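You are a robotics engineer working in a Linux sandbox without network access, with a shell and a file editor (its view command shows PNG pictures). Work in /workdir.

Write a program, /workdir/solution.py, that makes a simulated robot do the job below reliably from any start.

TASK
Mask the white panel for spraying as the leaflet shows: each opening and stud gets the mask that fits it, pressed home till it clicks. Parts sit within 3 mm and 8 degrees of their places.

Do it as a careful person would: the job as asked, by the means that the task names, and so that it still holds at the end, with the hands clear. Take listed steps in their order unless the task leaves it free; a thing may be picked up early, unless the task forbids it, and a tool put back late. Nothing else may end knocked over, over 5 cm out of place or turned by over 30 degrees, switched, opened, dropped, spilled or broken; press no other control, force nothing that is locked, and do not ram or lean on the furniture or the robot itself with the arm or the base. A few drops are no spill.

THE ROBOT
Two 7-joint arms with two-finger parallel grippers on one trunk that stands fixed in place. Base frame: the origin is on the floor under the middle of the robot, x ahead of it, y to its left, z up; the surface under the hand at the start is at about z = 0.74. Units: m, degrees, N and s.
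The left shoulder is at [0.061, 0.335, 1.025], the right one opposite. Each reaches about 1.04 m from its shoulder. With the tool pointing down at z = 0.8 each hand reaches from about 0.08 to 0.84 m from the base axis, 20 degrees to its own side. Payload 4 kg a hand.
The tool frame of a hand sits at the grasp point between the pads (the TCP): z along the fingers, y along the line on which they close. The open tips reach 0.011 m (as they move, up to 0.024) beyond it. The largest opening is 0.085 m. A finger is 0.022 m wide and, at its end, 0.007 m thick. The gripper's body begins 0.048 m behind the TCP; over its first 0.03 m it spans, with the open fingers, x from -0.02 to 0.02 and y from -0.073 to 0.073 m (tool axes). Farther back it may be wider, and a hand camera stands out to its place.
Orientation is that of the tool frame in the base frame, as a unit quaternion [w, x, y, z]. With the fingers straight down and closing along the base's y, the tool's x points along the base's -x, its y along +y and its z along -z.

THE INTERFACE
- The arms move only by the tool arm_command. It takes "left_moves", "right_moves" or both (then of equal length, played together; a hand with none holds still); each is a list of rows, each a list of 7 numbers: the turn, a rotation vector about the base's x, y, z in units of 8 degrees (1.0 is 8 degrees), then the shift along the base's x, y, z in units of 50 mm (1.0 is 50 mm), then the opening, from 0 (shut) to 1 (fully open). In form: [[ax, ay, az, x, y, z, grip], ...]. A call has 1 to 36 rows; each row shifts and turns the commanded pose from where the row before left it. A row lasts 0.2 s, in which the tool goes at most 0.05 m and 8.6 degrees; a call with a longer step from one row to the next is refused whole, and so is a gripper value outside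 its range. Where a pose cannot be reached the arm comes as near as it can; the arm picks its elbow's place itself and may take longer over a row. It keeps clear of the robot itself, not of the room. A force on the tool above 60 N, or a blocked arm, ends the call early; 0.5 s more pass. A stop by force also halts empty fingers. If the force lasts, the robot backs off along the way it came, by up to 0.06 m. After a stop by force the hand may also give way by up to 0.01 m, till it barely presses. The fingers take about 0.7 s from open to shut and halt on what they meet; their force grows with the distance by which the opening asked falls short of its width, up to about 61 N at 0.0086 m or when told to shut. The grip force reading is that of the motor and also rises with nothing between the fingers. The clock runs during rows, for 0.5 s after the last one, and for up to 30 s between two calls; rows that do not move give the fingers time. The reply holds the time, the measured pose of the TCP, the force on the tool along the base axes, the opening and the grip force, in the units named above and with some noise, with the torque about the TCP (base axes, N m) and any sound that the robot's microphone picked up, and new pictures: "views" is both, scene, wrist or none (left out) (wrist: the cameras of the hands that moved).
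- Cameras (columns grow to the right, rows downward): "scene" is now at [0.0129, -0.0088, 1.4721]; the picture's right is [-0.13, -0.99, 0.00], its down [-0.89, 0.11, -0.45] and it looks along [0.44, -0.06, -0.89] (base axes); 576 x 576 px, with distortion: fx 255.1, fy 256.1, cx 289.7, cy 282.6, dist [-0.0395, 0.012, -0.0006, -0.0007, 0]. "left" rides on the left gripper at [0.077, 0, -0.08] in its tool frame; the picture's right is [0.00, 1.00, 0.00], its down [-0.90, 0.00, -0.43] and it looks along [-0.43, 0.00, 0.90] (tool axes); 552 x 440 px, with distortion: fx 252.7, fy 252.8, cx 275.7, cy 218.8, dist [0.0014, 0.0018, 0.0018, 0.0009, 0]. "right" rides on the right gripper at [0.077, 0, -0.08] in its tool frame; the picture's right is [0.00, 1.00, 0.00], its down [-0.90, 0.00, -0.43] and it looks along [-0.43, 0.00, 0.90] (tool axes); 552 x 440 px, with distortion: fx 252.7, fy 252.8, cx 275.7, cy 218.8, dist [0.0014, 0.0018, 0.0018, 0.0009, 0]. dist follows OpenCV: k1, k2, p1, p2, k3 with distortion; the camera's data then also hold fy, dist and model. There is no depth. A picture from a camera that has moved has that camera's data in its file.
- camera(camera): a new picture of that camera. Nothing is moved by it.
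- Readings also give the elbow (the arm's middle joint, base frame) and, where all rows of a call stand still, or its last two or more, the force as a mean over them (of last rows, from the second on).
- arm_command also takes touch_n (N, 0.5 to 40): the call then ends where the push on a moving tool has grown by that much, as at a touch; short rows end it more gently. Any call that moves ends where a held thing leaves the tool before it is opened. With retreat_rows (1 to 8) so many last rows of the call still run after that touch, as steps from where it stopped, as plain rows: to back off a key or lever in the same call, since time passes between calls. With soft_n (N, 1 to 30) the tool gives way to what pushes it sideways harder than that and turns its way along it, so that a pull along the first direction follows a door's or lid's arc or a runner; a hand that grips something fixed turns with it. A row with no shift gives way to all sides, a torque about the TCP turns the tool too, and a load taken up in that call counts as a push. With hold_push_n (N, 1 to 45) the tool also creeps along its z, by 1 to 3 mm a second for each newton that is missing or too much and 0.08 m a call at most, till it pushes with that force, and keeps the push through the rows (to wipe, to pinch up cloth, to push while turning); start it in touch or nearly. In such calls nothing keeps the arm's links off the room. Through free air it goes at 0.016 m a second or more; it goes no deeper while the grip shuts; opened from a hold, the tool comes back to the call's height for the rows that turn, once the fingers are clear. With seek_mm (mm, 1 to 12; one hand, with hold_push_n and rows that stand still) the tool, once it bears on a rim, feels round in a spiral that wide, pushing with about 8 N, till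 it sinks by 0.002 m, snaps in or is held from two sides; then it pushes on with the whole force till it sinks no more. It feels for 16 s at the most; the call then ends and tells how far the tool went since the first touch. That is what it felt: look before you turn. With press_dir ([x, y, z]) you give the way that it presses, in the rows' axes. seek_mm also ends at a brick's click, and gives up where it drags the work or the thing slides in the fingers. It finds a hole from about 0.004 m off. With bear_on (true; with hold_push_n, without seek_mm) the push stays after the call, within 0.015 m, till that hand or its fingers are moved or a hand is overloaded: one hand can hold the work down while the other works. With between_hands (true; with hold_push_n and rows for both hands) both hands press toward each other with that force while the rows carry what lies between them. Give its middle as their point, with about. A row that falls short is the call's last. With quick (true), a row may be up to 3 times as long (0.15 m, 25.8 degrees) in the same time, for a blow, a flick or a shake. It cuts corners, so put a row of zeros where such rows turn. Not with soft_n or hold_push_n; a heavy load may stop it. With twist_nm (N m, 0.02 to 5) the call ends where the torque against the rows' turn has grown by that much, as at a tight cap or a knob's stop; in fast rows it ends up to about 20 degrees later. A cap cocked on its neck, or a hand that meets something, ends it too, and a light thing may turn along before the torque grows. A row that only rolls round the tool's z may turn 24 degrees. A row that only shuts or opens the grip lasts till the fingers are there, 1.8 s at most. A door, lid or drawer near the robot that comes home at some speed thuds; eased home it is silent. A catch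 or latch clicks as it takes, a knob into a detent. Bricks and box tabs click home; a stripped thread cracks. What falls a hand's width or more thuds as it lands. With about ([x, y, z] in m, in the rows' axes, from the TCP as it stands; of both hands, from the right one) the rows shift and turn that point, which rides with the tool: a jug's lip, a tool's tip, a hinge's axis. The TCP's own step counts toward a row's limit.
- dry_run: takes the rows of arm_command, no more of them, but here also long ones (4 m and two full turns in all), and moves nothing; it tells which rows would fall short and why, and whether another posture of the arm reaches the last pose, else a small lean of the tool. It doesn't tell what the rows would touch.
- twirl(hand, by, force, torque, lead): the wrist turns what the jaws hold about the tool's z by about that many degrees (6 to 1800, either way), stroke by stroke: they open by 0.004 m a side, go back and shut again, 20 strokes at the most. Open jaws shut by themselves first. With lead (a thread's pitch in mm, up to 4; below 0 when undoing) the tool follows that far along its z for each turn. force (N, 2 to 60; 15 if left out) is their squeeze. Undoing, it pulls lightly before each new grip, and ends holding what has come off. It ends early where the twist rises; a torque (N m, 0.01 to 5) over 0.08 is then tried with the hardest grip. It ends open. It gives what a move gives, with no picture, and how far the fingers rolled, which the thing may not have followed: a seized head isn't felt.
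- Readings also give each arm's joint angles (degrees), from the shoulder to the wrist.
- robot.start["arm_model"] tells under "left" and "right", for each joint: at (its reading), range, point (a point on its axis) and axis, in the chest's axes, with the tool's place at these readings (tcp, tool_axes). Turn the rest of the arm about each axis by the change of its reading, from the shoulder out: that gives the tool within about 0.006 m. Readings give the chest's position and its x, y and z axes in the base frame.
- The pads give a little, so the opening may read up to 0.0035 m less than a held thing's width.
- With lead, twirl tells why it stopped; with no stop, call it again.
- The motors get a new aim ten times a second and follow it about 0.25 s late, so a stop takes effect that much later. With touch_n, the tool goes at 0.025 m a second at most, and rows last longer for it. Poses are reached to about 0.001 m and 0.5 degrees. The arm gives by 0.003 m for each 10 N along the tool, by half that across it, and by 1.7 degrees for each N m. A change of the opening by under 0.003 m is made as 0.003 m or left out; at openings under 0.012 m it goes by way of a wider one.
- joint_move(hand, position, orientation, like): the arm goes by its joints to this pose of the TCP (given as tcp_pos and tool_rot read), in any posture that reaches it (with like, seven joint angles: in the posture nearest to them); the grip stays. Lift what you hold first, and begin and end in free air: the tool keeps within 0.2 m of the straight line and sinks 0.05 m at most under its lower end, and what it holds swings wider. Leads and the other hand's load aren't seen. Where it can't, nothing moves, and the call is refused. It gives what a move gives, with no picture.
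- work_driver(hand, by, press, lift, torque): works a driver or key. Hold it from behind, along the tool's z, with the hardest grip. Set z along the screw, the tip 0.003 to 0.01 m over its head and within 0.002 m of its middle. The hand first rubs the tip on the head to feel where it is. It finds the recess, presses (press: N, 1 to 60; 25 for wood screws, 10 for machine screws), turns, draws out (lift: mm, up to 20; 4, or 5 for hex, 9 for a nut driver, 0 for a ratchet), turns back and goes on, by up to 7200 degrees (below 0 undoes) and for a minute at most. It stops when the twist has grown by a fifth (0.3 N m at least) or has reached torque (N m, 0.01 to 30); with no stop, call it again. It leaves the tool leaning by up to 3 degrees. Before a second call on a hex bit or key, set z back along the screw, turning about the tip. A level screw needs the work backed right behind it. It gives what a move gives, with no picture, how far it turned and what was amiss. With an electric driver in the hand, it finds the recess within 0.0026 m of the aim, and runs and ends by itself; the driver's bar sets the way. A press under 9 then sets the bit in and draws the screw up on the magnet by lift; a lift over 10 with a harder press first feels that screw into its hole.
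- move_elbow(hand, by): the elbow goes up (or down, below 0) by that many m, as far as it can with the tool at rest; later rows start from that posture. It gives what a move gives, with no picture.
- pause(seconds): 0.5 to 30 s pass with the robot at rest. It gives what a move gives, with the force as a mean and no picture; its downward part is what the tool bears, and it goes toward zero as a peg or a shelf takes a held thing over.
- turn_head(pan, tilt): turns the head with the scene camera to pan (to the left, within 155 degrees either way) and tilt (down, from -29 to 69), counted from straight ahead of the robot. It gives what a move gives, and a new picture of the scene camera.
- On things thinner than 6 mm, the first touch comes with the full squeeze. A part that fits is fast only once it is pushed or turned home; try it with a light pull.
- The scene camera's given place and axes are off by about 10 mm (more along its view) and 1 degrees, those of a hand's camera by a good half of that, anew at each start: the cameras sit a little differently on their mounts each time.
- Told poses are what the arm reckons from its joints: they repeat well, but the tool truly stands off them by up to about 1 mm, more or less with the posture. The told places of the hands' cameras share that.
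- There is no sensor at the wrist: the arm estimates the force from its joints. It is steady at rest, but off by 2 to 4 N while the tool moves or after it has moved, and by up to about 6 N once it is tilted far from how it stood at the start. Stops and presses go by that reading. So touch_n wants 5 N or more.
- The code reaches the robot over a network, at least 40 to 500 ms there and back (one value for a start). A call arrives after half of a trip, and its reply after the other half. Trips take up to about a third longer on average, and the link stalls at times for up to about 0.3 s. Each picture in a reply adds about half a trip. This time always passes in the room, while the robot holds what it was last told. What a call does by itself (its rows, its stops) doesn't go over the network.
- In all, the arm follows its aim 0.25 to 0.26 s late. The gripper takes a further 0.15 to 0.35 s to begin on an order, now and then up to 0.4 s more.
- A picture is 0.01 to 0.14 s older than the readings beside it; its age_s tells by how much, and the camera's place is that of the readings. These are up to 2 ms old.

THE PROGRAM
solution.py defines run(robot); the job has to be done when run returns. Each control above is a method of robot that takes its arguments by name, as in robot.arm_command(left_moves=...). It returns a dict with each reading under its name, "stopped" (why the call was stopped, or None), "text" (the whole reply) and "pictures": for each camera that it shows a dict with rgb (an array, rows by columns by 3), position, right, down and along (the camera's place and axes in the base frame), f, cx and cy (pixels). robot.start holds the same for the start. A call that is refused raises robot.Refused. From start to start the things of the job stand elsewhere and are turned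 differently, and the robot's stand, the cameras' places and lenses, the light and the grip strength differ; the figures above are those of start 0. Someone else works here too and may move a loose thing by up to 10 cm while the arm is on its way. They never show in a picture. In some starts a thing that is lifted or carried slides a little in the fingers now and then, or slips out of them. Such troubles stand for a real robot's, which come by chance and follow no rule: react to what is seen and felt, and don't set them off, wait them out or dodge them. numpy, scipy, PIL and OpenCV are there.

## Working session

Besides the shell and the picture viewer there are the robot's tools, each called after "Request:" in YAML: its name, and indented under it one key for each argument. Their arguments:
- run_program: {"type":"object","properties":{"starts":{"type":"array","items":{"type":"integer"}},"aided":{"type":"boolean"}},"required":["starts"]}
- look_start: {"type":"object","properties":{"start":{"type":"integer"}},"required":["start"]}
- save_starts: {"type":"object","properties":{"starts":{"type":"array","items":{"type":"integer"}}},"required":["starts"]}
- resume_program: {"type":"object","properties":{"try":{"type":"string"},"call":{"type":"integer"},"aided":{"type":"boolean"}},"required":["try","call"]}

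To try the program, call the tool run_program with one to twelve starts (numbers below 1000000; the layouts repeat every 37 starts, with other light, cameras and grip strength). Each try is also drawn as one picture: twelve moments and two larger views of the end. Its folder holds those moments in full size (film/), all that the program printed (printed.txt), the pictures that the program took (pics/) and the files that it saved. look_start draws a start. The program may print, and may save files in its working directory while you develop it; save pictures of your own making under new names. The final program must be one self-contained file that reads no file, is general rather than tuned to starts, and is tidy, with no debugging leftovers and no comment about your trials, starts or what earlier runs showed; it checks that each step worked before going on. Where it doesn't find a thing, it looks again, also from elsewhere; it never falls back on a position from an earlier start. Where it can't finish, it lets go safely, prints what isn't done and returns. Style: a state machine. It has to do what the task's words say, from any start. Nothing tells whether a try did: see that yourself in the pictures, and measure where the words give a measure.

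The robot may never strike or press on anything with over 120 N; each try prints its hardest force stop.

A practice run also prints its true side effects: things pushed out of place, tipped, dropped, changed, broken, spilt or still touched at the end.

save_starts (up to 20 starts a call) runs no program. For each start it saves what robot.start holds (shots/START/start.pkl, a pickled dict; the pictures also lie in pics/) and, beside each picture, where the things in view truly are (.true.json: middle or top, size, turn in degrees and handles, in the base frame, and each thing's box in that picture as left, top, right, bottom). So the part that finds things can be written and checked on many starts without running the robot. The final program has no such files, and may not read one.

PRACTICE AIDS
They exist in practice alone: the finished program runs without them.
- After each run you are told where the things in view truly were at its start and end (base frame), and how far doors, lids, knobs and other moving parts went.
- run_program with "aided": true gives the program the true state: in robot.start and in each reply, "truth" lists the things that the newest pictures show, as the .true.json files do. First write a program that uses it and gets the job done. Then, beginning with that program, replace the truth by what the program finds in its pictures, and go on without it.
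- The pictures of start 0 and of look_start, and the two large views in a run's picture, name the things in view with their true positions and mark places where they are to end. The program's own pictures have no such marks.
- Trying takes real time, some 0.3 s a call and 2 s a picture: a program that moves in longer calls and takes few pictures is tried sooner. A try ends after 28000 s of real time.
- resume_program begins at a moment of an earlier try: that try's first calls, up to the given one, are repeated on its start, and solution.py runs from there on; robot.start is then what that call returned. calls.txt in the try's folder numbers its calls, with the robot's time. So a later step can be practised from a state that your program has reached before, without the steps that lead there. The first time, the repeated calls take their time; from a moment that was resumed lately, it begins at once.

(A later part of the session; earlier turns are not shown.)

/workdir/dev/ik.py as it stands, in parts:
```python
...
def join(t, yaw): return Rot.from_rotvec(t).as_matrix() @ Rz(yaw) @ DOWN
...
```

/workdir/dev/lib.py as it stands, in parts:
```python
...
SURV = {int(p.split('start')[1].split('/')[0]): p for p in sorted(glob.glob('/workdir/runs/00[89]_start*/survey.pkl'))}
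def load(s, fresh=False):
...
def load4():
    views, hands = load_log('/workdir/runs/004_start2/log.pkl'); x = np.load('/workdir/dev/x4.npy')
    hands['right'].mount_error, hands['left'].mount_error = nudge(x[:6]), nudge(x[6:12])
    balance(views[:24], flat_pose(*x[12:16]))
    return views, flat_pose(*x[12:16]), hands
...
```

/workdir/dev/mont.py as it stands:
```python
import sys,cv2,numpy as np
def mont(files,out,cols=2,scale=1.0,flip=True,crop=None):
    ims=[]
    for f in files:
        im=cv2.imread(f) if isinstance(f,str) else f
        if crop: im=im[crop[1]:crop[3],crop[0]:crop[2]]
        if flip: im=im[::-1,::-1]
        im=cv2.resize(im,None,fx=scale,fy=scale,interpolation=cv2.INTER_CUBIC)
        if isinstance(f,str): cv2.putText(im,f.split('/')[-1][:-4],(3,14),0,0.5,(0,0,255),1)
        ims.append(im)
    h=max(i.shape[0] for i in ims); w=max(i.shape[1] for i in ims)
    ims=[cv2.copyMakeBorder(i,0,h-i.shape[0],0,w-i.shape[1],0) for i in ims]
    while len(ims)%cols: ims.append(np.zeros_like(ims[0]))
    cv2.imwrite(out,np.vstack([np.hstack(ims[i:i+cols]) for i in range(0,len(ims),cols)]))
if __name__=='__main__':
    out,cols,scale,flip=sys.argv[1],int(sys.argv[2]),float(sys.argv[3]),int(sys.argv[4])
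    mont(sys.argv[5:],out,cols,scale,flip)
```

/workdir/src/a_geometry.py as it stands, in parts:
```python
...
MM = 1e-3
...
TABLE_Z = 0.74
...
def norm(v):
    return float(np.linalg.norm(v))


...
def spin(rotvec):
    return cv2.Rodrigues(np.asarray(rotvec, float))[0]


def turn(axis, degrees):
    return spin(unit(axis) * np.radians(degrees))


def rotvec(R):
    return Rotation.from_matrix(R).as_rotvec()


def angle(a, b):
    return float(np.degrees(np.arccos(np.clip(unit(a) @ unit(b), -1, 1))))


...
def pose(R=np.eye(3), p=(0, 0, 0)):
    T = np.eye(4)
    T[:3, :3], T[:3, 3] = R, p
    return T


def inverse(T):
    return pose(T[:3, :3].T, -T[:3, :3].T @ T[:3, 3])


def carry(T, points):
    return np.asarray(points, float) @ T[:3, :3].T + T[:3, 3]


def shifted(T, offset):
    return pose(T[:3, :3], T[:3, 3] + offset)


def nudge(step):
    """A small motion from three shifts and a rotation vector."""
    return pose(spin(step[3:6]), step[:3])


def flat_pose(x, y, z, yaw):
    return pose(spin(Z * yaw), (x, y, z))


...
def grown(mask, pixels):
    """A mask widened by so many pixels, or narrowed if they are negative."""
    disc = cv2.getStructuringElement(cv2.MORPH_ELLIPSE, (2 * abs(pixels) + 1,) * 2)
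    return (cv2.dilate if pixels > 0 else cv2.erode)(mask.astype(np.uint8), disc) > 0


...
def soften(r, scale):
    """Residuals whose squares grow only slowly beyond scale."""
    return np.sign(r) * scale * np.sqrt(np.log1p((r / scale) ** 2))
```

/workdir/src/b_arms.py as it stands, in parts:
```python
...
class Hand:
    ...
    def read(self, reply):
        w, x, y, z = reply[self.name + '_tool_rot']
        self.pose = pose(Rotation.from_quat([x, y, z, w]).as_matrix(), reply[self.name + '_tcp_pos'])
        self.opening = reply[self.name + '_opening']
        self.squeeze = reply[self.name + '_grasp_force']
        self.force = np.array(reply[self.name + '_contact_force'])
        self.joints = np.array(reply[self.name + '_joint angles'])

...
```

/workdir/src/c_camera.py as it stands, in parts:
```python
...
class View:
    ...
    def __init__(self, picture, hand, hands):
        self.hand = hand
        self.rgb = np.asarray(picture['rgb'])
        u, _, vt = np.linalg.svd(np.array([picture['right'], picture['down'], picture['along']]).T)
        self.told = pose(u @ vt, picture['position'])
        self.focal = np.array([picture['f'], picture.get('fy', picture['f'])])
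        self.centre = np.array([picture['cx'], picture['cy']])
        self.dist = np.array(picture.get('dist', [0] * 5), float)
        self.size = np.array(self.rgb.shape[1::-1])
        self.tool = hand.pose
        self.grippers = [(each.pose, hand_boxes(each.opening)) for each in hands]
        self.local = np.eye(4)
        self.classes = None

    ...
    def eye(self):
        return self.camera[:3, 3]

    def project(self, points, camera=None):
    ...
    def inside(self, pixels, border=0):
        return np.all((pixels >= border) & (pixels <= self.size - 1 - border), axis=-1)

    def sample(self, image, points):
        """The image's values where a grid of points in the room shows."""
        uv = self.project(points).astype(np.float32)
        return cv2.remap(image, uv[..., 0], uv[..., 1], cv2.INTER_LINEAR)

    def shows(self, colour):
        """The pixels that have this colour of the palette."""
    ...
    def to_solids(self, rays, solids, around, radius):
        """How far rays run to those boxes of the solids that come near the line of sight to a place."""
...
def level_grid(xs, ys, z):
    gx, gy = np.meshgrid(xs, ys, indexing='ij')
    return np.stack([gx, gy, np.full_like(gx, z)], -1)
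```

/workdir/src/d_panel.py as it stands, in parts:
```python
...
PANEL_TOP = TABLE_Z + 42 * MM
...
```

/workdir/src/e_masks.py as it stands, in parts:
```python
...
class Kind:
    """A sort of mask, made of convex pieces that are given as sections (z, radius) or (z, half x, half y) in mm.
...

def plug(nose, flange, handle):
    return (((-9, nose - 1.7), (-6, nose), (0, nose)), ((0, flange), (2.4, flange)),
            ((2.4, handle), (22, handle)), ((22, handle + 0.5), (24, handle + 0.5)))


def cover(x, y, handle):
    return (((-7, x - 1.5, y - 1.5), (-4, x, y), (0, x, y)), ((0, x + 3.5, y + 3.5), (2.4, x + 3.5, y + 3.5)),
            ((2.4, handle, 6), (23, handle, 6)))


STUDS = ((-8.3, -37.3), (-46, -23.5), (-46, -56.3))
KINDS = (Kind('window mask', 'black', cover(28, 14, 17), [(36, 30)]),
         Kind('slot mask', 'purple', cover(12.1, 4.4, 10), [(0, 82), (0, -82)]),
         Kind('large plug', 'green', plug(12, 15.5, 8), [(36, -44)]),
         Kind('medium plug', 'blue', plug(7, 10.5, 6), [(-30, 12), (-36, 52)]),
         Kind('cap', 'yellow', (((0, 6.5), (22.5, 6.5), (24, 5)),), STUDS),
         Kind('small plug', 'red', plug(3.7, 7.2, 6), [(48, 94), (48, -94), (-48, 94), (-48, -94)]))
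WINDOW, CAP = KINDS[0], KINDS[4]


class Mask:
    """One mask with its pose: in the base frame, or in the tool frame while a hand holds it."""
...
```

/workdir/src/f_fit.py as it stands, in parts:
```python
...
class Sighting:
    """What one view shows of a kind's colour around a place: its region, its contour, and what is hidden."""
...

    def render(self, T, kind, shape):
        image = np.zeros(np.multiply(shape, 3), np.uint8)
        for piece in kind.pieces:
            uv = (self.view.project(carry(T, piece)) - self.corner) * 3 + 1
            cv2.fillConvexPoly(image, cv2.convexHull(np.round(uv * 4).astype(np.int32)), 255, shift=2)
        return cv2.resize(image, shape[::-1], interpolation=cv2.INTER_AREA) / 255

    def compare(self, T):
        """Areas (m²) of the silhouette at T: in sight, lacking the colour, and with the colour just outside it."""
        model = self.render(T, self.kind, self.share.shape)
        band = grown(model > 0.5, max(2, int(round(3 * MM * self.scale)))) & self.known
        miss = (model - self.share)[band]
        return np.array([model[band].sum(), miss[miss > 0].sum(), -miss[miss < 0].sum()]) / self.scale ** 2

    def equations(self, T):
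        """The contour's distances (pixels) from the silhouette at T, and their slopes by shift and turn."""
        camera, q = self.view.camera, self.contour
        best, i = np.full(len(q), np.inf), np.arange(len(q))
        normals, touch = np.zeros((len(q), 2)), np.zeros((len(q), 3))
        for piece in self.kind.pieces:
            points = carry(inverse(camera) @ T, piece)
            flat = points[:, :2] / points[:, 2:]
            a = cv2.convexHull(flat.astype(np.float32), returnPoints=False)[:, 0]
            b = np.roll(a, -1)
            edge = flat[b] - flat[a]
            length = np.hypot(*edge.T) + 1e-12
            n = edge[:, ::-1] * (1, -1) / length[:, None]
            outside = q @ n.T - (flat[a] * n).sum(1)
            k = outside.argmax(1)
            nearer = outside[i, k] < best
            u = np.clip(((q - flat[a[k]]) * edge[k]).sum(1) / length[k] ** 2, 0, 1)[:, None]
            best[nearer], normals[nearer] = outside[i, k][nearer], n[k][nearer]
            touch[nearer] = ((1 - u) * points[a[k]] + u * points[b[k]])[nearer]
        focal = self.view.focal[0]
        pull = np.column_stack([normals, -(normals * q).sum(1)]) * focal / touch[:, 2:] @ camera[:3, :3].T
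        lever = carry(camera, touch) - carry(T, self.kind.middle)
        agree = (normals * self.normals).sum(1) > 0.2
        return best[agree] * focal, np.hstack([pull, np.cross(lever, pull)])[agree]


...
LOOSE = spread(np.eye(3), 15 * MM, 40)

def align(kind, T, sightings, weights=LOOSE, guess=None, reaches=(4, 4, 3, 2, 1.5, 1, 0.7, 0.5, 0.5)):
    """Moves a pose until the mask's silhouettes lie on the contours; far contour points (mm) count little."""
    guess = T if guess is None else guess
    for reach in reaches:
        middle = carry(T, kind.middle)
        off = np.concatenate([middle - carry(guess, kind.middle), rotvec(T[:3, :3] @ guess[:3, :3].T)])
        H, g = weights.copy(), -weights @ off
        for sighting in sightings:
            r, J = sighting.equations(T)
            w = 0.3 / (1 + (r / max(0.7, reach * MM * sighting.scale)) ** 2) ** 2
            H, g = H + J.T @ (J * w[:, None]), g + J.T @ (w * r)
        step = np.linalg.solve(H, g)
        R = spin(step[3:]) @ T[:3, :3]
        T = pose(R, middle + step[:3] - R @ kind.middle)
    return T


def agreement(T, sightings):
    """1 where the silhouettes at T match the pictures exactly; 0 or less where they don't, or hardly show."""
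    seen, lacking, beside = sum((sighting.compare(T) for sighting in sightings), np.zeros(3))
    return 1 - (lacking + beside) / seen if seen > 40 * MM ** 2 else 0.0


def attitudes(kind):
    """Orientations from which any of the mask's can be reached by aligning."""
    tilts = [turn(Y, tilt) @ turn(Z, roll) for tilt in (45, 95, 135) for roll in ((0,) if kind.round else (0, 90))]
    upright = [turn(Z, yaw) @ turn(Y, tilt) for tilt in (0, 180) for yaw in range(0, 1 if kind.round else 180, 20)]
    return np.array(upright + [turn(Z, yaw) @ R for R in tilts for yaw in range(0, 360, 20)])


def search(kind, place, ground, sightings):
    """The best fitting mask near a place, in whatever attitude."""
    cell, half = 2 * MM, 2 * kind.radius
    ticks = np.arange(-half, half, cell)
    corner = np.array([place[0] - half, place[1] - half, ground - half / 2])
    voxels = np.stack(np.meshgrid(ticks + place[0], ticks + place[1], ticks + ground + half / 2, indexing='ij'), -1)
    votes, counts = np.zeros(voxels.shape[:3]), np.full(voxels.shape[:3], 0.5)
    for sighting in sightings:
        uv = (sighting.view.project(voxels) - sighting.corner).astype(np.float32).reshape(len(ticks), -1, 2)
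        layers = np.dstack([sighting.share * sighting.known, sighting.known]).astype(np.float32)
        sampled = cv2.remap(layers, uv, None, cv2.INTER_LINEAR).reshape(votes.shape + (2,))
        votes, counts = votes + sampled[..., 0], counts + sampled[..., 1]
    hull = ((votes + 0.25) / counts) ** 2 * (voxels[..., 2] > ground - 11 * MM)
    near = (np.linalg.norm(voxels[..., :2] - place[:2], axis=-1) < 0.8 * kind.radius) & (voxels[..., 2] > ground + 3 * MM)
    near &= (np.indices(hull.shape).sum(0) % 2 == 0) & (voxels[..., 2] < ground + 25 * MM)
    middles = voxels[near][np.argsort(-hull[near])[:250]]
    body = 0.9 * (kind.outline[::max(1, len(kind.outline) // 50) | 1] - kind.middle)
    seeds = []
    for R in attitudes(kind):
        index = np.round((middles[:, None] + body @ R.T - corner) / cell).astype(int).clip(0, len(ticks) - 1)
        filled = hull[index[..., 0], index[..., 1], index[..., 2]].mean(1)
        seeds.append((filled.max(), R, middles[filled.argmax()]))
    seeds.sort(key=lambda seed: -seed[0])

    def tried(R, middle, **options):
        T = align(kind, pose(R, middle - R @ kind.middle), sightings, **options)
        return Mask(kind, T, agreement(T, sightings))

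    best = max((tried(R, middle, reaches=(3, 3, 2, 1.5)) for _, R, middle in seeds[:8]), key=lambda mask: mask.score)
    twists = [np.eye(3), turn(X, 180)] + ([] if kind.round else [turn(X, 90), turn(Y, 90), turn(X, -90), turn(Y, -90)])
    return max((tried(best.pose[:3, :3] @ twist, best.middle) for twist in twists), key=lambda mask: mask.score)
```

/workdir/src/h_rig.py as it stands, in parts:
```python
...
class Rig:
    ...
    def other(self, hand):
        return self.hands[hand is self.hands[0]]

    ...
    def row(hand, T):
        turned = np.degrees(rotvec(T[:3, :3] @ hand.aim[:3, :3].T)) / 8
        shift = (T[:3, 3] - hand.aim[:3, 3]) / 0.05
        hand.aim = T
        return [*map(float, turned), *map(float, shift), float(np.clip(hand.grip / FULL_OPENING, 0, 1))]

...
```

View /tmp/m.png

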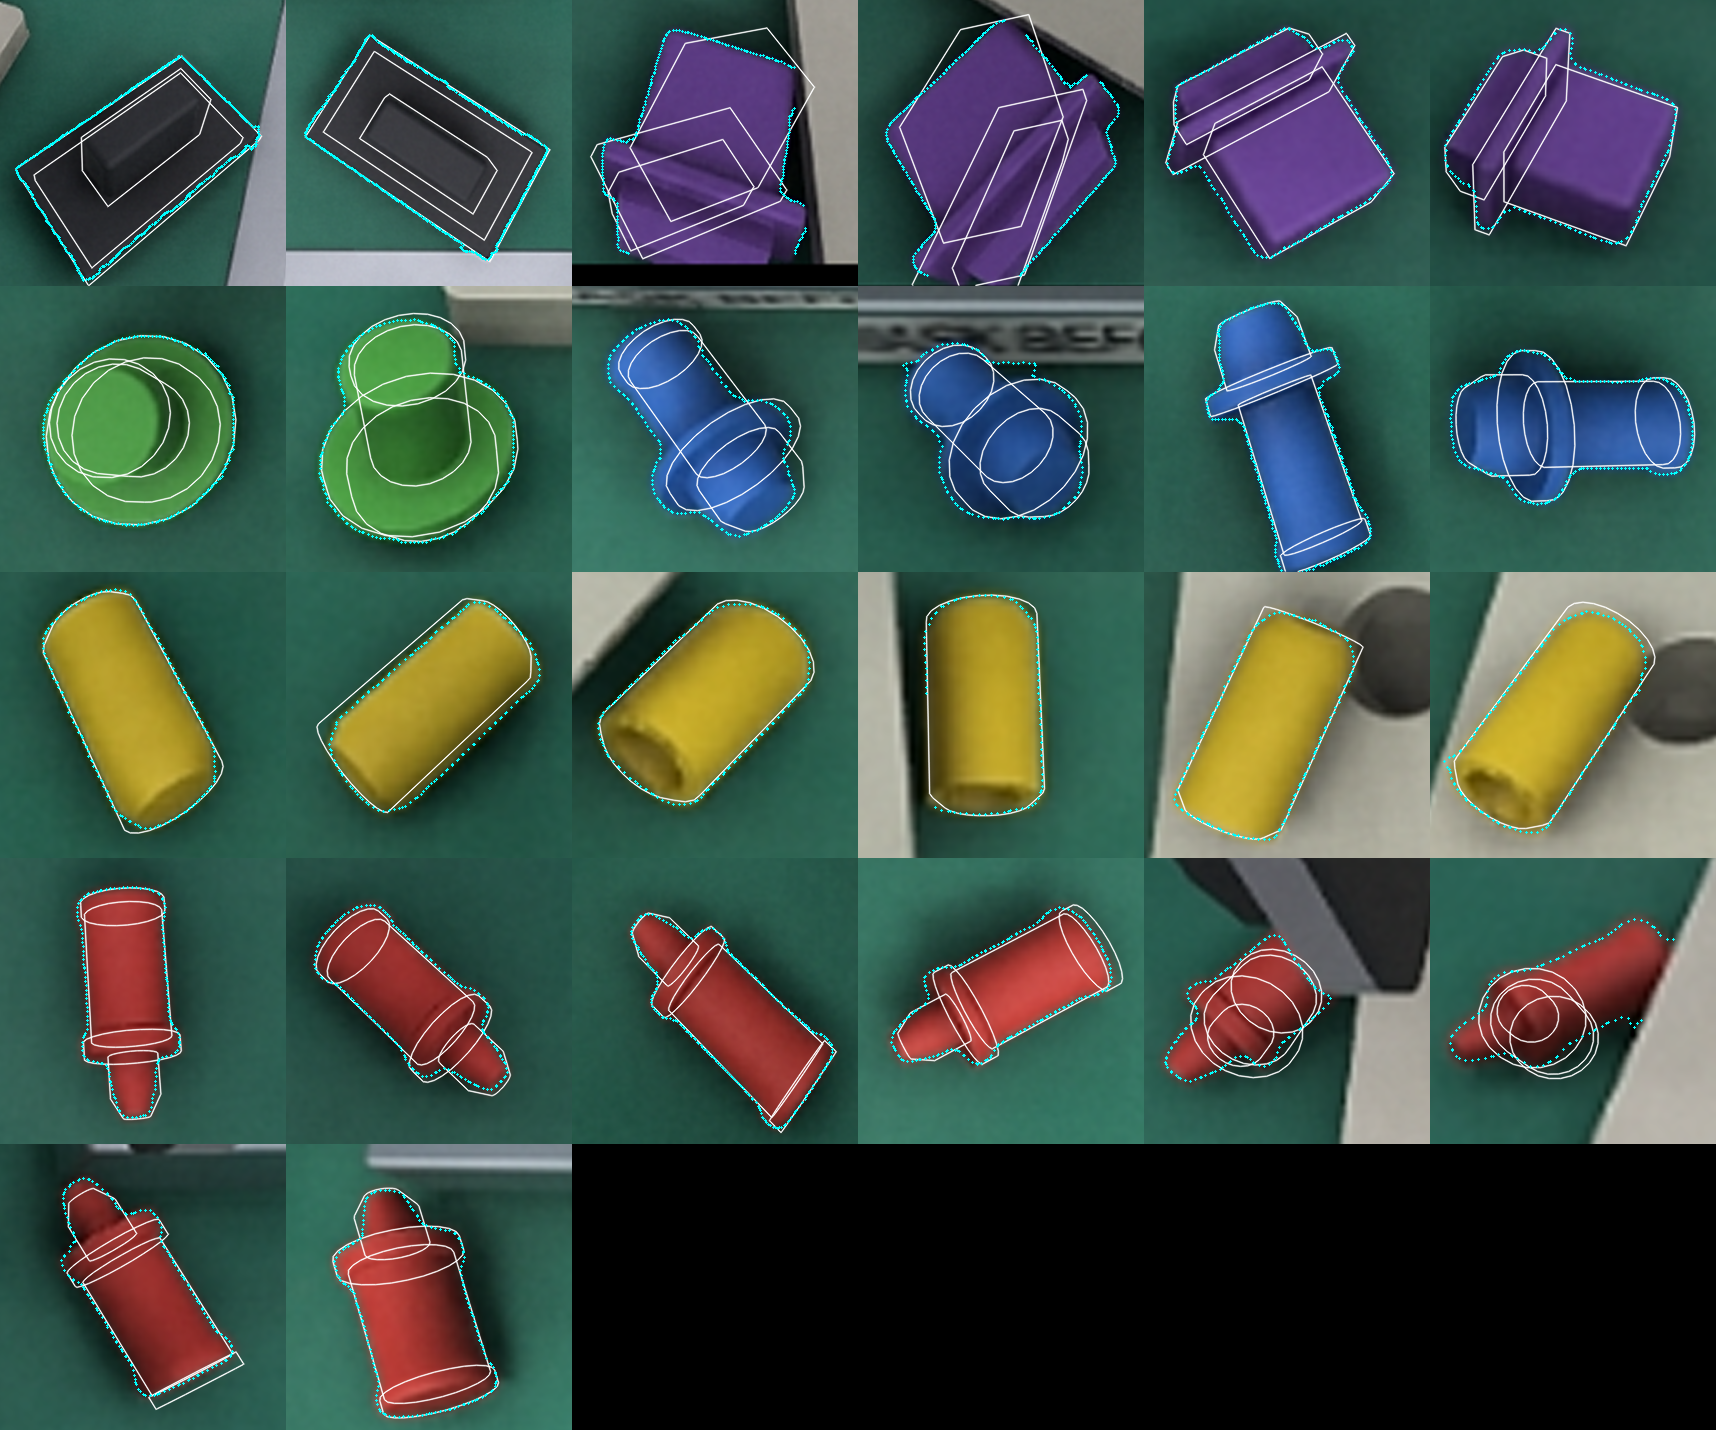

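```bash
cd /workdir; python3 - <<'E'
s=open('src/f_fit.py').read()
s=s.replace('''    def render(self, T, kind, shape):
        image = np.zeros(np.multiply(shape, 3), np.uint8)
        for piece in kind.pieces:
            uv = (self.view.project(carry(T, piece)) - self.corner) * 3 + 1''','''    def render(self, T, kind, shape, slip=0):
        image = np.zeros(np.multiply(shape, 3), np.uint8)
        for piece in kind.pieces:
            uv = (self.view.project(carry(T, piece)) + slip - self.corner) * 3 + 1''')
s=s.replace('''    def compare(self, T):''','''    def compare(self, T, slip):''').replace("self.render(T, self.kind, self.share.shape)","self.render(T, self.kind, self.share.shape, slip)")
s=s.replace('''    def equations(self, T):
        """The contour's distances (pixels) from the silhouette at T, and their slopes by shift and turn."""
        camera, q = self.view.camera, self.contour''','''    def equations(self, T, slip):
        """The contour's distances (pixels) from the silhouette, and their slopes by shift, turn and slip."""
        camera, q = self.view.camera, self.contour - slip / self.view.focal''')
s=s.replace("np.hstack([pull, np.cross(lever, pull)])[agree]","np.hstack([pull, np.cross(lever, pull), normals])[agree]")
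a=s.index("def align("); b=s.index("def attitudes(")
s=s[:a]+'''def align(kind, T, sightings, weights=LOOSE, reaches=(4, 4, 3, 2, 1.5, 1, 0.7, 0.5, 0.5)):
    """Moves a guessed pose until the silhouettes lie on the contours; points beyond reach (mm) count little.

    Each picture may slip as far as its camera's place is in doubt. The score is 1 for an exact match.
    """
    guess, slips = Mask(kind, T), np.zeros((len(sightings), 2))
    for reach in reaches:
        middle = carry(T, kind.middle)
        H, g = np.zeros((6 + slips.size,) * 2), np.zeros(6 + slips.size)
        H[:6, :6] = weights
        g[:6] = -weights @ np.concatenate([middle - guess.middle, rotvec(T[:3, :3] @ guess.pose[:3, :3].T)])
        for i, sighting in enumerate(sightings):
            r, J = sighting.equations(T, slips[i])
            w = 0.3 / (1 + (r / max(0.7, reach * MM * sighting.scale)) ** 2) ** 2
            own, firmness = [6 + 2 * i, 7 + 2 * i], (sighting.view.doubt * sighting.scale) ** -2
            unknowns = list(range(6)) + own
            H[np.ix_(unknowns, unknowns)] += J.T @ (J * w[:, None])
            g[unknowns] += J.T @ (w * r)
            H[own, own] += firmness
            g[own] -= firmness * slips[i]
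        step = np.linalg.solve(H, g)
        R = spin(step[3:6]) @ T[:3, :3]
        T, slips = pose(R, middle + step[:3] - R @ kind.middle), slips + step[6:].reshape(-1, 2)
    seen, lacking, beside = sum((s.compare(T, slip) for s, slip in zip(sightings, slips)), np.zeros(3))
    strain = sum((norm(slip) / s.scale / (s.view.doubt + MM)) ** 2 for s, slip in zip(sightings, slips))
    return Mask(kind, T, 1 - (lacking + beside) / seen - 0.02 * strain / len(sightings) if seen > 40 * MM ** 2 else 0)


'''+s[b:]
s=s.replace('''        T = align(kind, pose(R, middle - R @ kind.middle), sightings, **options)
        return Mask(kind, T, agreement(T, sightings))
''','''        return align(kind, pose(R, middle - R @ kind.middle), sightings, **options)
''')
s=s.replace("seeds[:8]","seeds[:14]").replace("reaches=(3, 3, 2, 1.5)","reaches=(4, 4, 3, 2, 1.5)")
open('src/f_fit.py','w').write(s)
s=open('src/c_camera.py').read()
s=s.replace("        self.local = np.eye(4)\n","        self.local, self.doubt = np.eye(4), 1.2 * MM\n")
open('src/c_camera.py','w').write(s)
E
python3 dev/f1.py
cat > dev/f2.py <<'E'
import sys; sys.path.insert(0,'dev')
from lib import *
from scipy.optimize import least_squares
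views,panel,h=load4()
B=np.array([(-75,-130,0,75,130,12),(-65,-110,12,65,110,42),(-14,111,12,14,128,26),(-14,-128,12,14,-111,26),(-125,170,0,75,280,14),(-125,-280,0,75,-170,14)]).reshape(-1,2,3)*MM
fix=[(shifted(panel,-0.042*Z),B)]
F=pickle.load(open('/tmp/f1.pkl','rb'))
def P(p): return (((p[0],p[1]),(p[2],p[3]),(0,p[4])),((0,p[5]),(p[6],p[5])),((p[6],p[7]),(p[8],p[7])),((p[8],p[9]),(p[10],p[9])))
def C(p): return (((p[0],p[1],p[2]),(p[3],p[4],p[5]),(0,p[4],p[5])),((0,p[6],p[7]),(p[8],p[6],p[7])),((p[8],p[9],p[10]),(p[11],p[9],p[10])))
M={0:(C,[-7,26.5,12.5,-4,28,14,31.5,17.5,2.4,17,6,23]),1:(C,[-7,10.6,2.9,-4,12.1,4.4,15.6,7.9,2.4,10,6,23]),2:(P,[-9,10.3,-6,12,12,15.5,2.4,8,22,8.5,24]),3:(P,[-9,5.3,-5,7,7,10.5,2.4,6,22,6.5,24]),5:(P,[-9,2,-4,3.5,3.7,7.2,2.4,6,22,6.5,24]),4:(lambda p:(((0,p[0]),(p[1],p[0]),(p[2],p[3])),),[6.5,22.5,24,5])}
for ki,(fn,p0) in M.items():
    p0=np.array(p0,float); k=KINDS[ki]; items=[]
    for kk,T,c,g,vi in F:
        if kk==ki:
            S=[Sighting(views[i],k,c,k.radius+0.012,fix,g) for i in vi if norm(views[i].eye-c)<0.27]
            if len(S)>=3 and align(k,T,S).score>0.8: items.append((T,S))
    n=len(p0)
    def res(x):
        kind=Kind('','',fn(x[:n]),[]); j=n; out=[(x[:n]-p0)/1.0]
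        for T,S in items:
            Tn=T@nudge(x[j:j+6]*(MM,MM,MM,.02,.02,.02)); out.append(x[j:j+6]/10); j+=6
            for s in S:
                s.kind=kind; keep=s.normals; s.normals=keep*np.nan
                camera=s.view.camera
                s.normals=keep
                r=eq_all(s,Tn,x[j:j+2]); out+= [soften(r,0.6)*1.5,x[j:j+2]/2]; j+=2
        return np.concatenate(out)
    def eq_all(s,T,slip):
        q=s.contour-slip/s.view.focal; best=np.full(len(q),np.inf)
        for piece in s.kind.pieces:
            pts=carry(inverse(s.view.camera)@T,piece); flat=pts[:,:2]/pts[:,2:]
            a=cv2.convexHull(flat.astype(np.float32),returnPoints=False)[:,0]; e=flat[np.roll(a,-1)]-flat[a]
            nn=e[:,::-1]*(1,-1)/(np.hypot(*e.T)+1e-12)[:,None]
            best=np.minimum(best,(q@nn.T-(flat[a]*nn).sum(1)).max(1))
        return best*s.view.focal[0]
    x0=np.concatenate([p0,np.zeros(sum(6+2*len(S) for _,S in items))])
    r=least_squares(res,x0,diff_step=None,max_nfev=25)
    print(k.name,len(items),r.x[:n].round(2),'rms',np.sqrt((r.fun**2).mean()).round(3)/1.5)
E
python3 dev/f2.py
```

```text
window mask 5 [157, 159, 167, 332, 519] err [-0.4 -0.6 -0. ] tilt 0.7/0 yaw -63.7/58 score 0.920 t 0.17 0.60
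slot mask 6 [156, 162, 166, 171, 181, 206] err [-1.5  0.6  1.4] tilt 171.3/96 yaw -111.1/74 score 0.751 t 0.15 0.47
slot mask 6 [186, 206, 230, 231, 242, 288] err [-1.3  1.8  0.8] tilt 90.5/96 yaw -155.5/-60 score 0.886 t 0.08 0.42
large plug 6 [167, 182, 191, 340, 340, 340] err [0.9 0.3 0.4] tilt 0.4/0 yaw 179.3/-31 score 0.943 t 0.15 0.36
medium plug 6 [178, 201, 203, 250, 259, 259] err [0.2 0.1 0.5] tilt 100.8/101 yaw 40.8/41 score 0.907 t 0.16 0.37
medium plug 6 [155, 175, 181, 413, 414, 414] err [ 0.9 -0.3  2.4] tilt 100.6/101 yaw -89.8/-127 score 0.915 t 0.04 0.37
cap 6 [168, 173, 175, 321, 324, 370] err [1.2 0.6 1.2] tilt 89.4/90 yaw -151.0/-151 score 0.899 t 0.03 0.17
cap 6 [194, 199, 237, 285, 359, 418] err [0.9 2.2 2.1] tilt 92.6/90 yaw -3.5/-93 score 0.893 t 0.13 0.17
cap 6 [169, 179, 185, 218, 253, 254] err [0.3 1.6 0.6] tilt 89.5/90 yaw -21.1/-21 score 0.917 t 0.07 0.17
small plug 6 [166, 169, 189, 200, 209, 261] err [-1.1  1.7  0.2] tilt 93.6/92 yaw 6.0/6 score 0.851 t 0.06 0.36
small plug 6 [158, 176, 184, 236, 258, 259] err [ 0.4 -0.4  0.4] tilt 91.9/92 yaw -62.2/-63 score 0.909 t 0.04 0.37
small plug 6 [211, 262, 400, 412, 414, 414] err [-1.5  1.2 -0.3] tilt 89.1/92 yaw -44.2/-42 score 0.822 t 0.02 0.31
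small plug 6 [198, 225, 232, 242, 242, 245] err [-0.6  0.7  0.6] tilt 92.7/93 yaw -153.5/126 score 0.901 t 0.04 0.35
window mask 1 [-7.   26.5  12.5  -4.   28.   14.   31.8  17.57  2.21 17.    5.07 22.42] rms 0.656
slot mask 1 [-7.46 10.11  2.88 -3.73 11.74  4.23 15.41  7.88  2.62 11.19  5.55 22.55] rms 0.18066666666666667
large plug 1 [-9.06 10.1  -5.95 12.16 12.   15.49  3.21  8.37 21.97  8.57 23.75] rms 0.18666666666666668
medium plug 2 [-9.02  5.47 -4.66  6.71  7.31 10.63  3.18  6.28 21.01  6.84 24.07] rms 0.2333333333333333
small plug 3 [-8.91  2.03 -4.56  3.34  3.76  7.16  3.1   6.09 20.71  6.66 23.87] rms 0.19799999999999998
cap 3 [ 6.54 20.95 23.77  4.96] rms 0.18133333333333335
```

```bash
cd /workdir; python3 - <<'E'
s=open('src/e_masks.py').read()
a=s.index("def plug("); b=s.index("STUDS =")
s=s[:a]+'''def plug(nose, flange, handle):
    return (((-9, nose - 1.7), (-4.6, nose - 0.3), (0, nose)), ((0, flange), (3, flange)),
            ((3, handle), (21, handle)), ((21, handle + 0.5), (24, handle + 0.5)))


def cover(x, y, handle):
    return (((-7.3, x - 1.9, y - 1.5), (-3.7, x - 0.2, y - 0.2), (0, x, y)),
            ((0, x + 3.5, y + 3.5), (2.5, x + 3.5, y + 3.5)), ((2.5, handle, 5.6), (22.7, handle, 5.6)))


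'''+s[b:]
s=s.replace("cover(12.1, 4.4, 10)","cover(12, 4.4, 11)").replace("plug(12, 15.5, 8)","plug(12, 15.5, 8.2)").replace("plug(7, 10.5, 6)","plug(7.1, 10.6, 6.2)").replace("plug(3.7, 7.2, 6)","plug(3.7, 7.2, 6.1)").replace("(22.5, 6.5), (24, 5)","(21, 6.5), (23.8, 5)")
s=s.replace("WINDOW, CAP = KINDS[0], KINDS[4]\n","WINDOW, CAP = KINDS[0], KINDS[4]\nSTUD = Kind('stud', 'yellow', (((0, 3), (12, 3), (14, 2.3)),), STUDS)\n")
open('src/e_masks.py','w').write(s)

s=open('src/f_fit.py').read()
a=s.index("def attitudes(")
s=s[:a]+'''def attitudes(kind):
    """Orientations from which any of the mask's can be reached by aligning, each with a bonus if it is a usual one."""
    rolls, yaws = ((0,), (0,)) if kind.round else ((90, 0), range(0, 180, 20))
    upright = [(0.1 * (tilt == 0), turn(Z, yaw) @ turn(Y, tilt)) for tilt in (0, 180) for yaw in yaws]
    return upright + [(0.1 * (tilt == 95 and roll == rolls[0]), turn(Z, yaw) @ turn(Y, tilt) @ turn(Z, roll))
                      for tilt in (45, 95, 135) for roll in rolls for yaw in range(0, 360, 20)]


def search(kind, place, ground, sightings):
    """The best fitting mask near a place, in whatever attitude."""
    cell, half = 2 * MM, 2 * kind.radius
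    ticks, corner = np.arange(0, 2 * half, cell), np.array([place[0] - half, place[1] - half, ground - half / 2])
    voxels = corner + np.stack(np.meshgrid(ticks, ticks, ticks, indexing='ij'), -1)
    votes = np.zeros(voxels.shape[:3] + (2,))
    for sighting in sightings:
        uv = (sighting.view.project(voxels) - sighting.corner).astype(np.float32).reshape(len(ticks), -1, 2)
        layers = np.dstack([sighting.share * sighting.known, sighting.known]).astype(np.float32)
        votes += cv2.remap(layers, uv, None, cv2.INTER_LINEAR).reshape(votes.shape)
    height = voxels[..., 2] - ground
    hull = ((votes[..., 0] + 0.25) / (votes[..., 1] + 0.5)) ** 2 * (height > -11 * MM)
    near = np.linalg.norm(voxels[..., :2] - place[:2], axis=-1) < 0.8 * kind.radius
    near &= (np.indices(hull.shape).sum(0) % 2 == 0) & (height > 3 * MM) & (height < 25 * MM)
    middles = voxels[near][np.argsort(-hull[near])[:300]]
    body = 0.9 * (kind.outline[::(len(kind.outline) // 50) | 1] - kind.middle)
    seeds = []
    for bonus, R in attitudes(kind):
        index = np.round((middles[:, None] + body @ R.T - corner) / cell).astype(int).clip(0, len(ticks) - 1)
        filled = hull[index[..., 0], index[..., 1], index[..., 2]].mean(1)
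        seeds.append((filled.max() + bonus, R, middles[filled.argmax()]))
    seeds.sort(key=lambda seed: -seed[0])

    def tried(R, middle, **options):
        return align(kind, pose(R, middle - R @ kind.middle), sightings, **options)

    fits = []
    for _, R, middle in seeds[:30]:
        fits.append(tried(R, middle, reaches=(4, 4, 3, 2, 1.5)))
        best = max(fits, key=lambda mask: mask.score)
        if len(fits) >= 6 and not 0.55 < best.score < 0.88:
            break
    twists = [np.eye(3), turn(X, 180)] + ([] if kind.round else [turn(X, 90), turn(Y, 90), turn(X, -90), turn(Y, -90)])
    return max((tried(best.pose[:3, :3] @ twist, best.middle) for twist in twists), key=lambda mask: mask.score)
'''
open('src/f_fit.py','w').write(s)
E
cat > src/g_bench.py <<'E'


# ---------------------------------------------------------------- the bench and what lies on it

# Boxes in mm from the middle of the panel's foot: plate, panel, clamps, racks, rack pegs.
FIXTURES = np.array([(-75, -130, 0, 75, 130, 12), (-65, -110, 12, 65, 110, 42),
                     (-14, 111, 12, 14, 128, 30), (-14, -128, 12, 14, -111, 30),
                     (-125, 170, 0, 75, 280, 14), (-125, -280, 0, 75, -170, 14),
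                     (-62, -227, 14, -58, -223, 24), (-97, -191, 14, -93, -187, 24),
                     (-97, -263, 14, -93, -259, 24)]).reshape(-1, 2, 3) * MM
LEAFLET_HALF, LEAFLET_DEPTH, LEAFLET_HEIGHT, LEAFLET_SLOPE = 0.21, 0.195, 0.265, 1.75
NEIGHBOURS_LEAFLETS = ((0.11, -0.62), (0.11, 0.76))
TABLE_FRONT, WALL = -0.21, 0.31
MAP_CORNER, MAP_SHAPE = np.array([0.1, -0.9]), (1100, 1800)
LEAST_SCORE = 0.68


class Relief:
    """A map of heights with cells of 1 mm, and its versions with the obstacles widened."""

    def __init__(self, heights=None):
        self.heights = np.full(MAP_SHAPE, TABLE_Z, np.float32) if heights is None else heights.copy()
        self.widened = {}

    def add(self, points):
        """Raises the map to the points' greatest height, all over their convex footprint."""
        cells = (points[:, :2] - MAP_CORNER) / MM
        low = np.clip(cells.min(0).astype(int), 0, MAP_SHAPE)
        patch = self.heights[low[0]:max(0, int(cells[:, 0].max()) + 2), low[1]:max(0, int(cells[:, 1].max()) + 2)]
        if patch.size:
            footprint = np.zeros_like(patch)
            hull = cv2.convexHull(np.round(cells - low)[:, ::-1].astype(np.int32))
            np.maximum(patch, cv2.fillConvexPoly(footprint, hull, float(points[:, 2].max())), out=patch)

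    def add_box(self, frame, box):
        self.add(carry(frame, list(itertools.product(*np.transpose(box)))))

    def add_leaflet(self, frame):
        for x in np.arange(0, LEAFLET_DEPTH, 2 * MM):
            top = min(LEAFLET_HEIGHT, LEAFLET_SLOPE * (x + 2 * MM))
            self.add_box(frame, [(x, -LEAFLET_HALF, 0), (x + 2 * MM, LEAFLET_HALF, top)])

    def at(self, points, widen=0):
        """The greatest height within so many mm of each point."""
        if widen not in self.widened:
            disc = cv2.getStructuringElement(cv2.MORPH_ELLIPSE if widen < 6 else cv2.MORPH_RECT, (2 * widen + 1,) * 2)
            self.widened[widen] = cv2.dilate(self.heights, disc)
        cells = np.round((np.asarray(points)[..., :2] - MAP_CORNER) / MM).astype(int)
        return self.widened[widen][cells[..., 0].clip(0, MAP_SHAPE[0] - 1), cells[..., 1].clip(0, MAP_SHAPE[1] - 1)]

    def room(self, points, widen):
        """How far the lowest of the points stays above the map."""
        return float((points[..., 2] - self.at(points, widen)).min())


class Bench:
    """The work place as far as it is known: the panel, its surroundings, and the masks."""

    def __init__(self, panel):
        self.loose, self.seated, self.clutter = [], {}, []
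        self.relief_key = self.last_relief = None
        self.set_up(panel)

    def set_up(self, panel, leaflet=None):
        """Draws the fixed things; while the leaflet's place is unknown, it may be anywhere behind the panel."""
        self.panel, self.foot = panel, shifted(panel, Z * (TABLE_Z - PANEL_TOP))
        self.fixtures = [(self.foot, FIXTURES)]
        self.studs = [Mask(STUD, panel @ place) for place in STUD.places]
        self.ground = Relief()
        for box in FIXTURES[[0, 1, 4, 5]]:
            self.ground.add_box(self.foot, box)
        self.fixed = Relief()
        for box in list(FIXTURES) + [[(WALL, -1.5, 0), (1, 1.5, 0.6)]]:
            self.fixed.add_box(self.foot, box)
        guesses = [(0.085, -0.09), (0.085, 0.09)] if leaflet is None else []
        self.leaflets = [self.foot @ flat_pose(x, y, 0, 0) for x, y in list(NEIGHBOURS_LEAFLETS) + guesses]
        self.leaflets += [] if leaflet is None else [leaflet]
        for frame in self.leaflets:
            self.fixed.add_leaflet(frame)
        self.relief_key = None

    def point(self, x, y, z=0):
        return carry(self.foot, (x, y, z))

    def place(self, kind, index):
        return self.panel @ kind.places[index]

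    def things(self):
        return self.studs + list(self.seated.values()) + self.loose

    def relief(self, without=()):
        masks = [mask for mask in self.things() if mask not in without]
        key = [mask.pose.tobytes() for mask in masks] + [len(self.clutter)]
        if key != self.relief_key:
            self.relief_key, self.last_relief = key, Relief(self.fixed.heights)
            for mask in masks:
                for piece in mask.kind.pieces:
                    self.last_relief.add(carry(mask.pose, piece))
            for points in self.clutter:
                self.last_relief.add(points)
        return self.last_relief

    def headroom(self, points):
        """The room that a moving hand has beyond its safety margin."""
        return self.relief().room(points, 15) - 15 * MM

    def votes(self, views, colour, points):
        """For each point, how many views show the colour there and how many have it in sight."""
        hits, sights = np.zeros((2, len(points)))
        for view in views:
            pixels, lines = view.project(points), points - view.eye
            distances = np.linalg.norm(lines, axis=1)
            open_to_view = view.inside(pixels, 1) & (lines @ view.camera[:3, 2] > 0.5 * distances)
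            cover = view.to_solids(lines / distances[:, None], self.fixtures + view.grippers, points[0], 2)
            open_to_view &= cover > distances
            sights += open_to_view
            hits += open_to_view & (map_coordinates(view.shows(colour), pixels.T[::-1], order=0) > 0)
        return hits, sights

    def find_leaflet(self, views):
        """The leaflet's front edge: behind it no view shows the bare table."""
        xs, ys = np.arange(0.04, 0.26, 2 * MM), np.arange(-0.38, 0.35, 2 * MM)
        grid = carry(self.foot, level_grid(xs, ys, 0))
        free = np.max([view.sample(view.shows('table').astype(np.float32), grid) for view in views], axis=0)
        best = (-np.inf, None)
        for yaw in np.radians(np.arange(-10, 10.1, 0.5)):
            local = level_grid(np.arange(-0.036, 0.11, 2 * MM), np.arange(-0.24, 0.241, 2 * MM), 0) @ spin(Z * yaw)
            beyond = np.maximum(-local[..., 0], abs(local[..., 1]) - LEAFLET_HALF)
            template = np.clip(beyond / MM, -1, 1) * (abs(beyond) < 12 * MM) * (local[..., 0] < 0.08)
            scores = cv2.matchTemplate(2 * free - 1, template.astype(np.float32), cv2.TM_CCORR)
            _, score, _, (col, row) = cv2.minMaxLoc(scores)
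            if score / abs(template).sum() > best[0]:
                best = (score / abs(template).sum(), self.foot @ flat_pose(xs[row] + 0.036, ys[col] + 0.24, 0, yaw))
        return best[1] if best[0] > 0.4 else None

    def sightings(self, views, kind, place, radius, mask=None):
        """The best sightings of a place, with all known masks but this one left out of them."""
        ground = float(self.ground.at(place))
        others = [other for other in self.things() if other is not mask and other.kind.colour == kind.colour
                  and norm(other.middle - place) < 0.15]
        found = []
        for view in sorted(views, key=lambda view: norm(view.eye - place)):
            if len(found) < 5 and view.inside(view.project(place), 3):
                sighting = Sighting(view, kind, place, radius, self.fixtures, min(ground, place[2]), others)
                found += [sighting] if sighting.usable and len(sighting.contour) >= 15 else []
        return found

    def patches(self, views, kind, region):
        """Groups of points, just above the ground, where most views that see them show the kind's colour."""
        cell = 2 * MM
        grid = carry(self.foot, level_grid(np.arange(TABLE_FRONT, WALL, cell), np.arange(-0.56, 0.53, cell), 0))
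        grid[..., 2] = self.ground.at(grid) + 7 * MM
        maybe = np.max([view.sample(view.shows(kind.colour).astype(np.uint8), grid) for view in views], axis=0) > 0
        maybe &= region(grid) & (self.fixed.at(grid) < grid[..., 2] + 6 * MM)
        if maybe.any():
            hits, sights = self.votes(views, kind.colour, grid[maybe])
            maybe[maybe] = (hits >= 0.6 * sights) & (hits >= 2)
        count, labels = cv2.connectedComponents(grown(grown(maybe, -1), 1).astype(np.uint8))
        return [grid[labels == label] for label in range(1, count)]

    def find_masks(self, views, region, kinds=KINDS):
        """Replaces what is known of the loose masks in a region by what these views show."""
        self.loose = [mask for mask in self.loose if mask.kind not in kinds or not region(mask.middle)]
        for kind in kinds:
            least = (700 if kind is WINDOW else 60) / 4
            for points in self.patches(views, kind, region):
                for _ in range(4):
                    points = self.unexplained(points, kind)
                    if len(points) < least:
                        break
                    middle = points[np.linalg.norm(points - points.mean(0), axis=1).argmin()]
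                    if len(points) > 250 * (kind.radius / 0.018) ** 2:
                        break
                    sightings = self.sightings(views, kind, middle, 2 * kind.radius)
                    mask = search(kind, middle, float(self.ground.at(middle)), sightings) if len(sightings) > 1 else None
                    if mask is None or mask.score < LEAST_SCORE:
                        print('rejected', kind.name, (carry(inverse(self.foot), middle) / MM).round(), len(points), mask and round(mask.score, 2))
                        break
                    mask.n = len(points)
                    self.loose.append(mask)

    def unexplained(self, points, kind):
        for mask in self.things():
            if mask.kind.colour == kind.colour and len(points):
                outline = carry(mask.pose, mask.kind.outline)[:, :2] / MM
                hull = cv2.convexHull(outline.astype(np.float32))
                points = points[[cv2.pointPolygonTest(hull, (x, y), True) < -3 for x, y in points[:, :2] / MM]]
        return points
E
cat > dev/g1.py <<'E'
import sys; sys.path.insert(0,'dev')
from lib import *
NAME={'window mask':0,'slot mask':1,'large masking plug':2,'medium masking plug':3,'masking cap':4,'small masking plug':5}
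for s in (list(map(int,sys.argv[1:])) or SURV):
    views,panel,h,t=load(s); th=things(t)
    t0=time.time(); b=Bench(panel); lf=b.find_leaflet(views); b.set_up(panel,lf)
    o=[o for o in th if o['name']=='leaflet']
    le=(carry(lf,(0.0965,0,0))-o[0]['centre'])[:2]/MM if o else None
    print('== start',s,'leaflet err',le if le is None else le.round(1), o and round(np.degrees(rotvec(lf[:3,:3])[2])-90-o[0]['yaw'],1))
    b.find_masks(views,lambda p: p[...,0]>0)
    left=list(b.loose); row=[]
    for o in th:
        if o['name'] not in NAME: continue
        k=KINDS[NAME[o['name']]]; ms=[m for m in left if m.kind is k and norm(m.middle-o['centre'])<0.01]
        if not ms: print('MISSED',o['name'],(carry(inverse(b.foot),o['centre'])/MM).round(),o['tilt']); continue
        m=ms[0]; left.remove(m); e=(m.middle-o['centre'])/MM; dt=angle(m.axis,Z)-o['tilt']
        row.append('%s:%.2f/%.1f/%.0f'%(k.colour[:2],m.score,norm(e),dt))
    print(' '.join(row),'t %.1f'%(time.time()-t0))
    for m in left: print('EXTRA',m.kind.name,(carry(inverse(b.foot),m.middle)/MM).round(),round(m.score,2),m.n)
E
python3 dev/g1.py 0 1 2
```

```text
== start 0 leaflet err None []
rejected window mask [30. 30. 49.] 242 0.58
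rejected window mask [300. 472.   7.] 477 0.64
MISSED window mask [-162.  328.   15.] 0
pu:0.90/3.5/3 pu:0.89/1.1/1 gr:0.96/1.9/1 bl:0.88/2.2/0 bl:0.91/1.4/1 ye:0.90/2.1/3 ye:0.86/2.3/-4 ye:0.90/2.6/0 re:0.85/2.4/-0 re:0.84/3.0/-9 re:0.85/1.8/0 re:0.85/2.6/2 t 8.3
EXTRA window mask [-164.  327.    4.] 0.93 534
EXTRA small plug [  25. -438.   23.] 0.77 37
== start 1 leaflet err [0.8 2.9] -0.0
rejected window mask [30. 28. 49.] 226 0.57
rejected window mask [ 306. -346.    7.] 226 0.38
bl:0.83/8.2/176 pu:0.88/3.0/0 pu:0.89/2.6/4 gr:0.92/3.7/1 bl:0.86/3.3/0 bl:0.90/3.6/1 ye:0.87/3.5/-0 ye:0.88/3.8/-1 ye:0.88/4.0/-1 re:0.86/2.8/3 re:0.85/3.2/-3 re:0.85/3.1/1 re:0.87/4.8/1 t 8.6
EXTRA small plug [  26. -437.   21.] 0.77 30
== start 2 leaflet err [3.  0.3] 0.3
rejected window mask [30. 30. 49.] 250 0.62
bl:0.81/1.7/4 pu:0.92/1.3/1 pu:0.91/1.4/-1 gr:0.94/1.7/0 bl:0.92/2.4/-1 bl:0.90/1.3/1 ye:0.90/2.7/0 ye:0.88/2.6/0 ye:0.88/2.4/-0 re:0.86/1.8/4 re:0.89/1.4/1 re:0.88/1.4/0 re:0.89/1.7/-0 t 6.6
EXTRA small plug [  25. -437.   25.] 0.78 31
```

```bash
cd /workdir; python3 - <<'E'
import sys; sys.path.insert(0,'dev')
from lib import *
views,panel,h,t=load(1)
ims=[]
for i,y0 in ((6,290),(7,-160)):
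    v=views[i]; xs,ys=np.arange(85,-135,-0.4),np.arange(y0,y0-130,-0.4)
    im=v.sample(v.rgb,carry(panel,level_grid(xs*MM,ys*MM,-0.028)))[...,::-1].copy()
    for a in range(-120,81,20): r=int((85-a)/0.4); im[r,::4]=(0,0,255); cv2.putText(im,str(a),(0,r),0,0.4,(255,0,0),1)
    for a in range(y0-5,y0-130,-20): r=int((y0-a)/0.4); im[::4,r]=(0,0,255); cv2.putText(im,str(a),(r,10),0,0.4,(255,0,0),1)
    ims.append(im)
mont(ims,'/tmp/m.png',2,1.2,flip=False)
E
```

```text
(no output)
```

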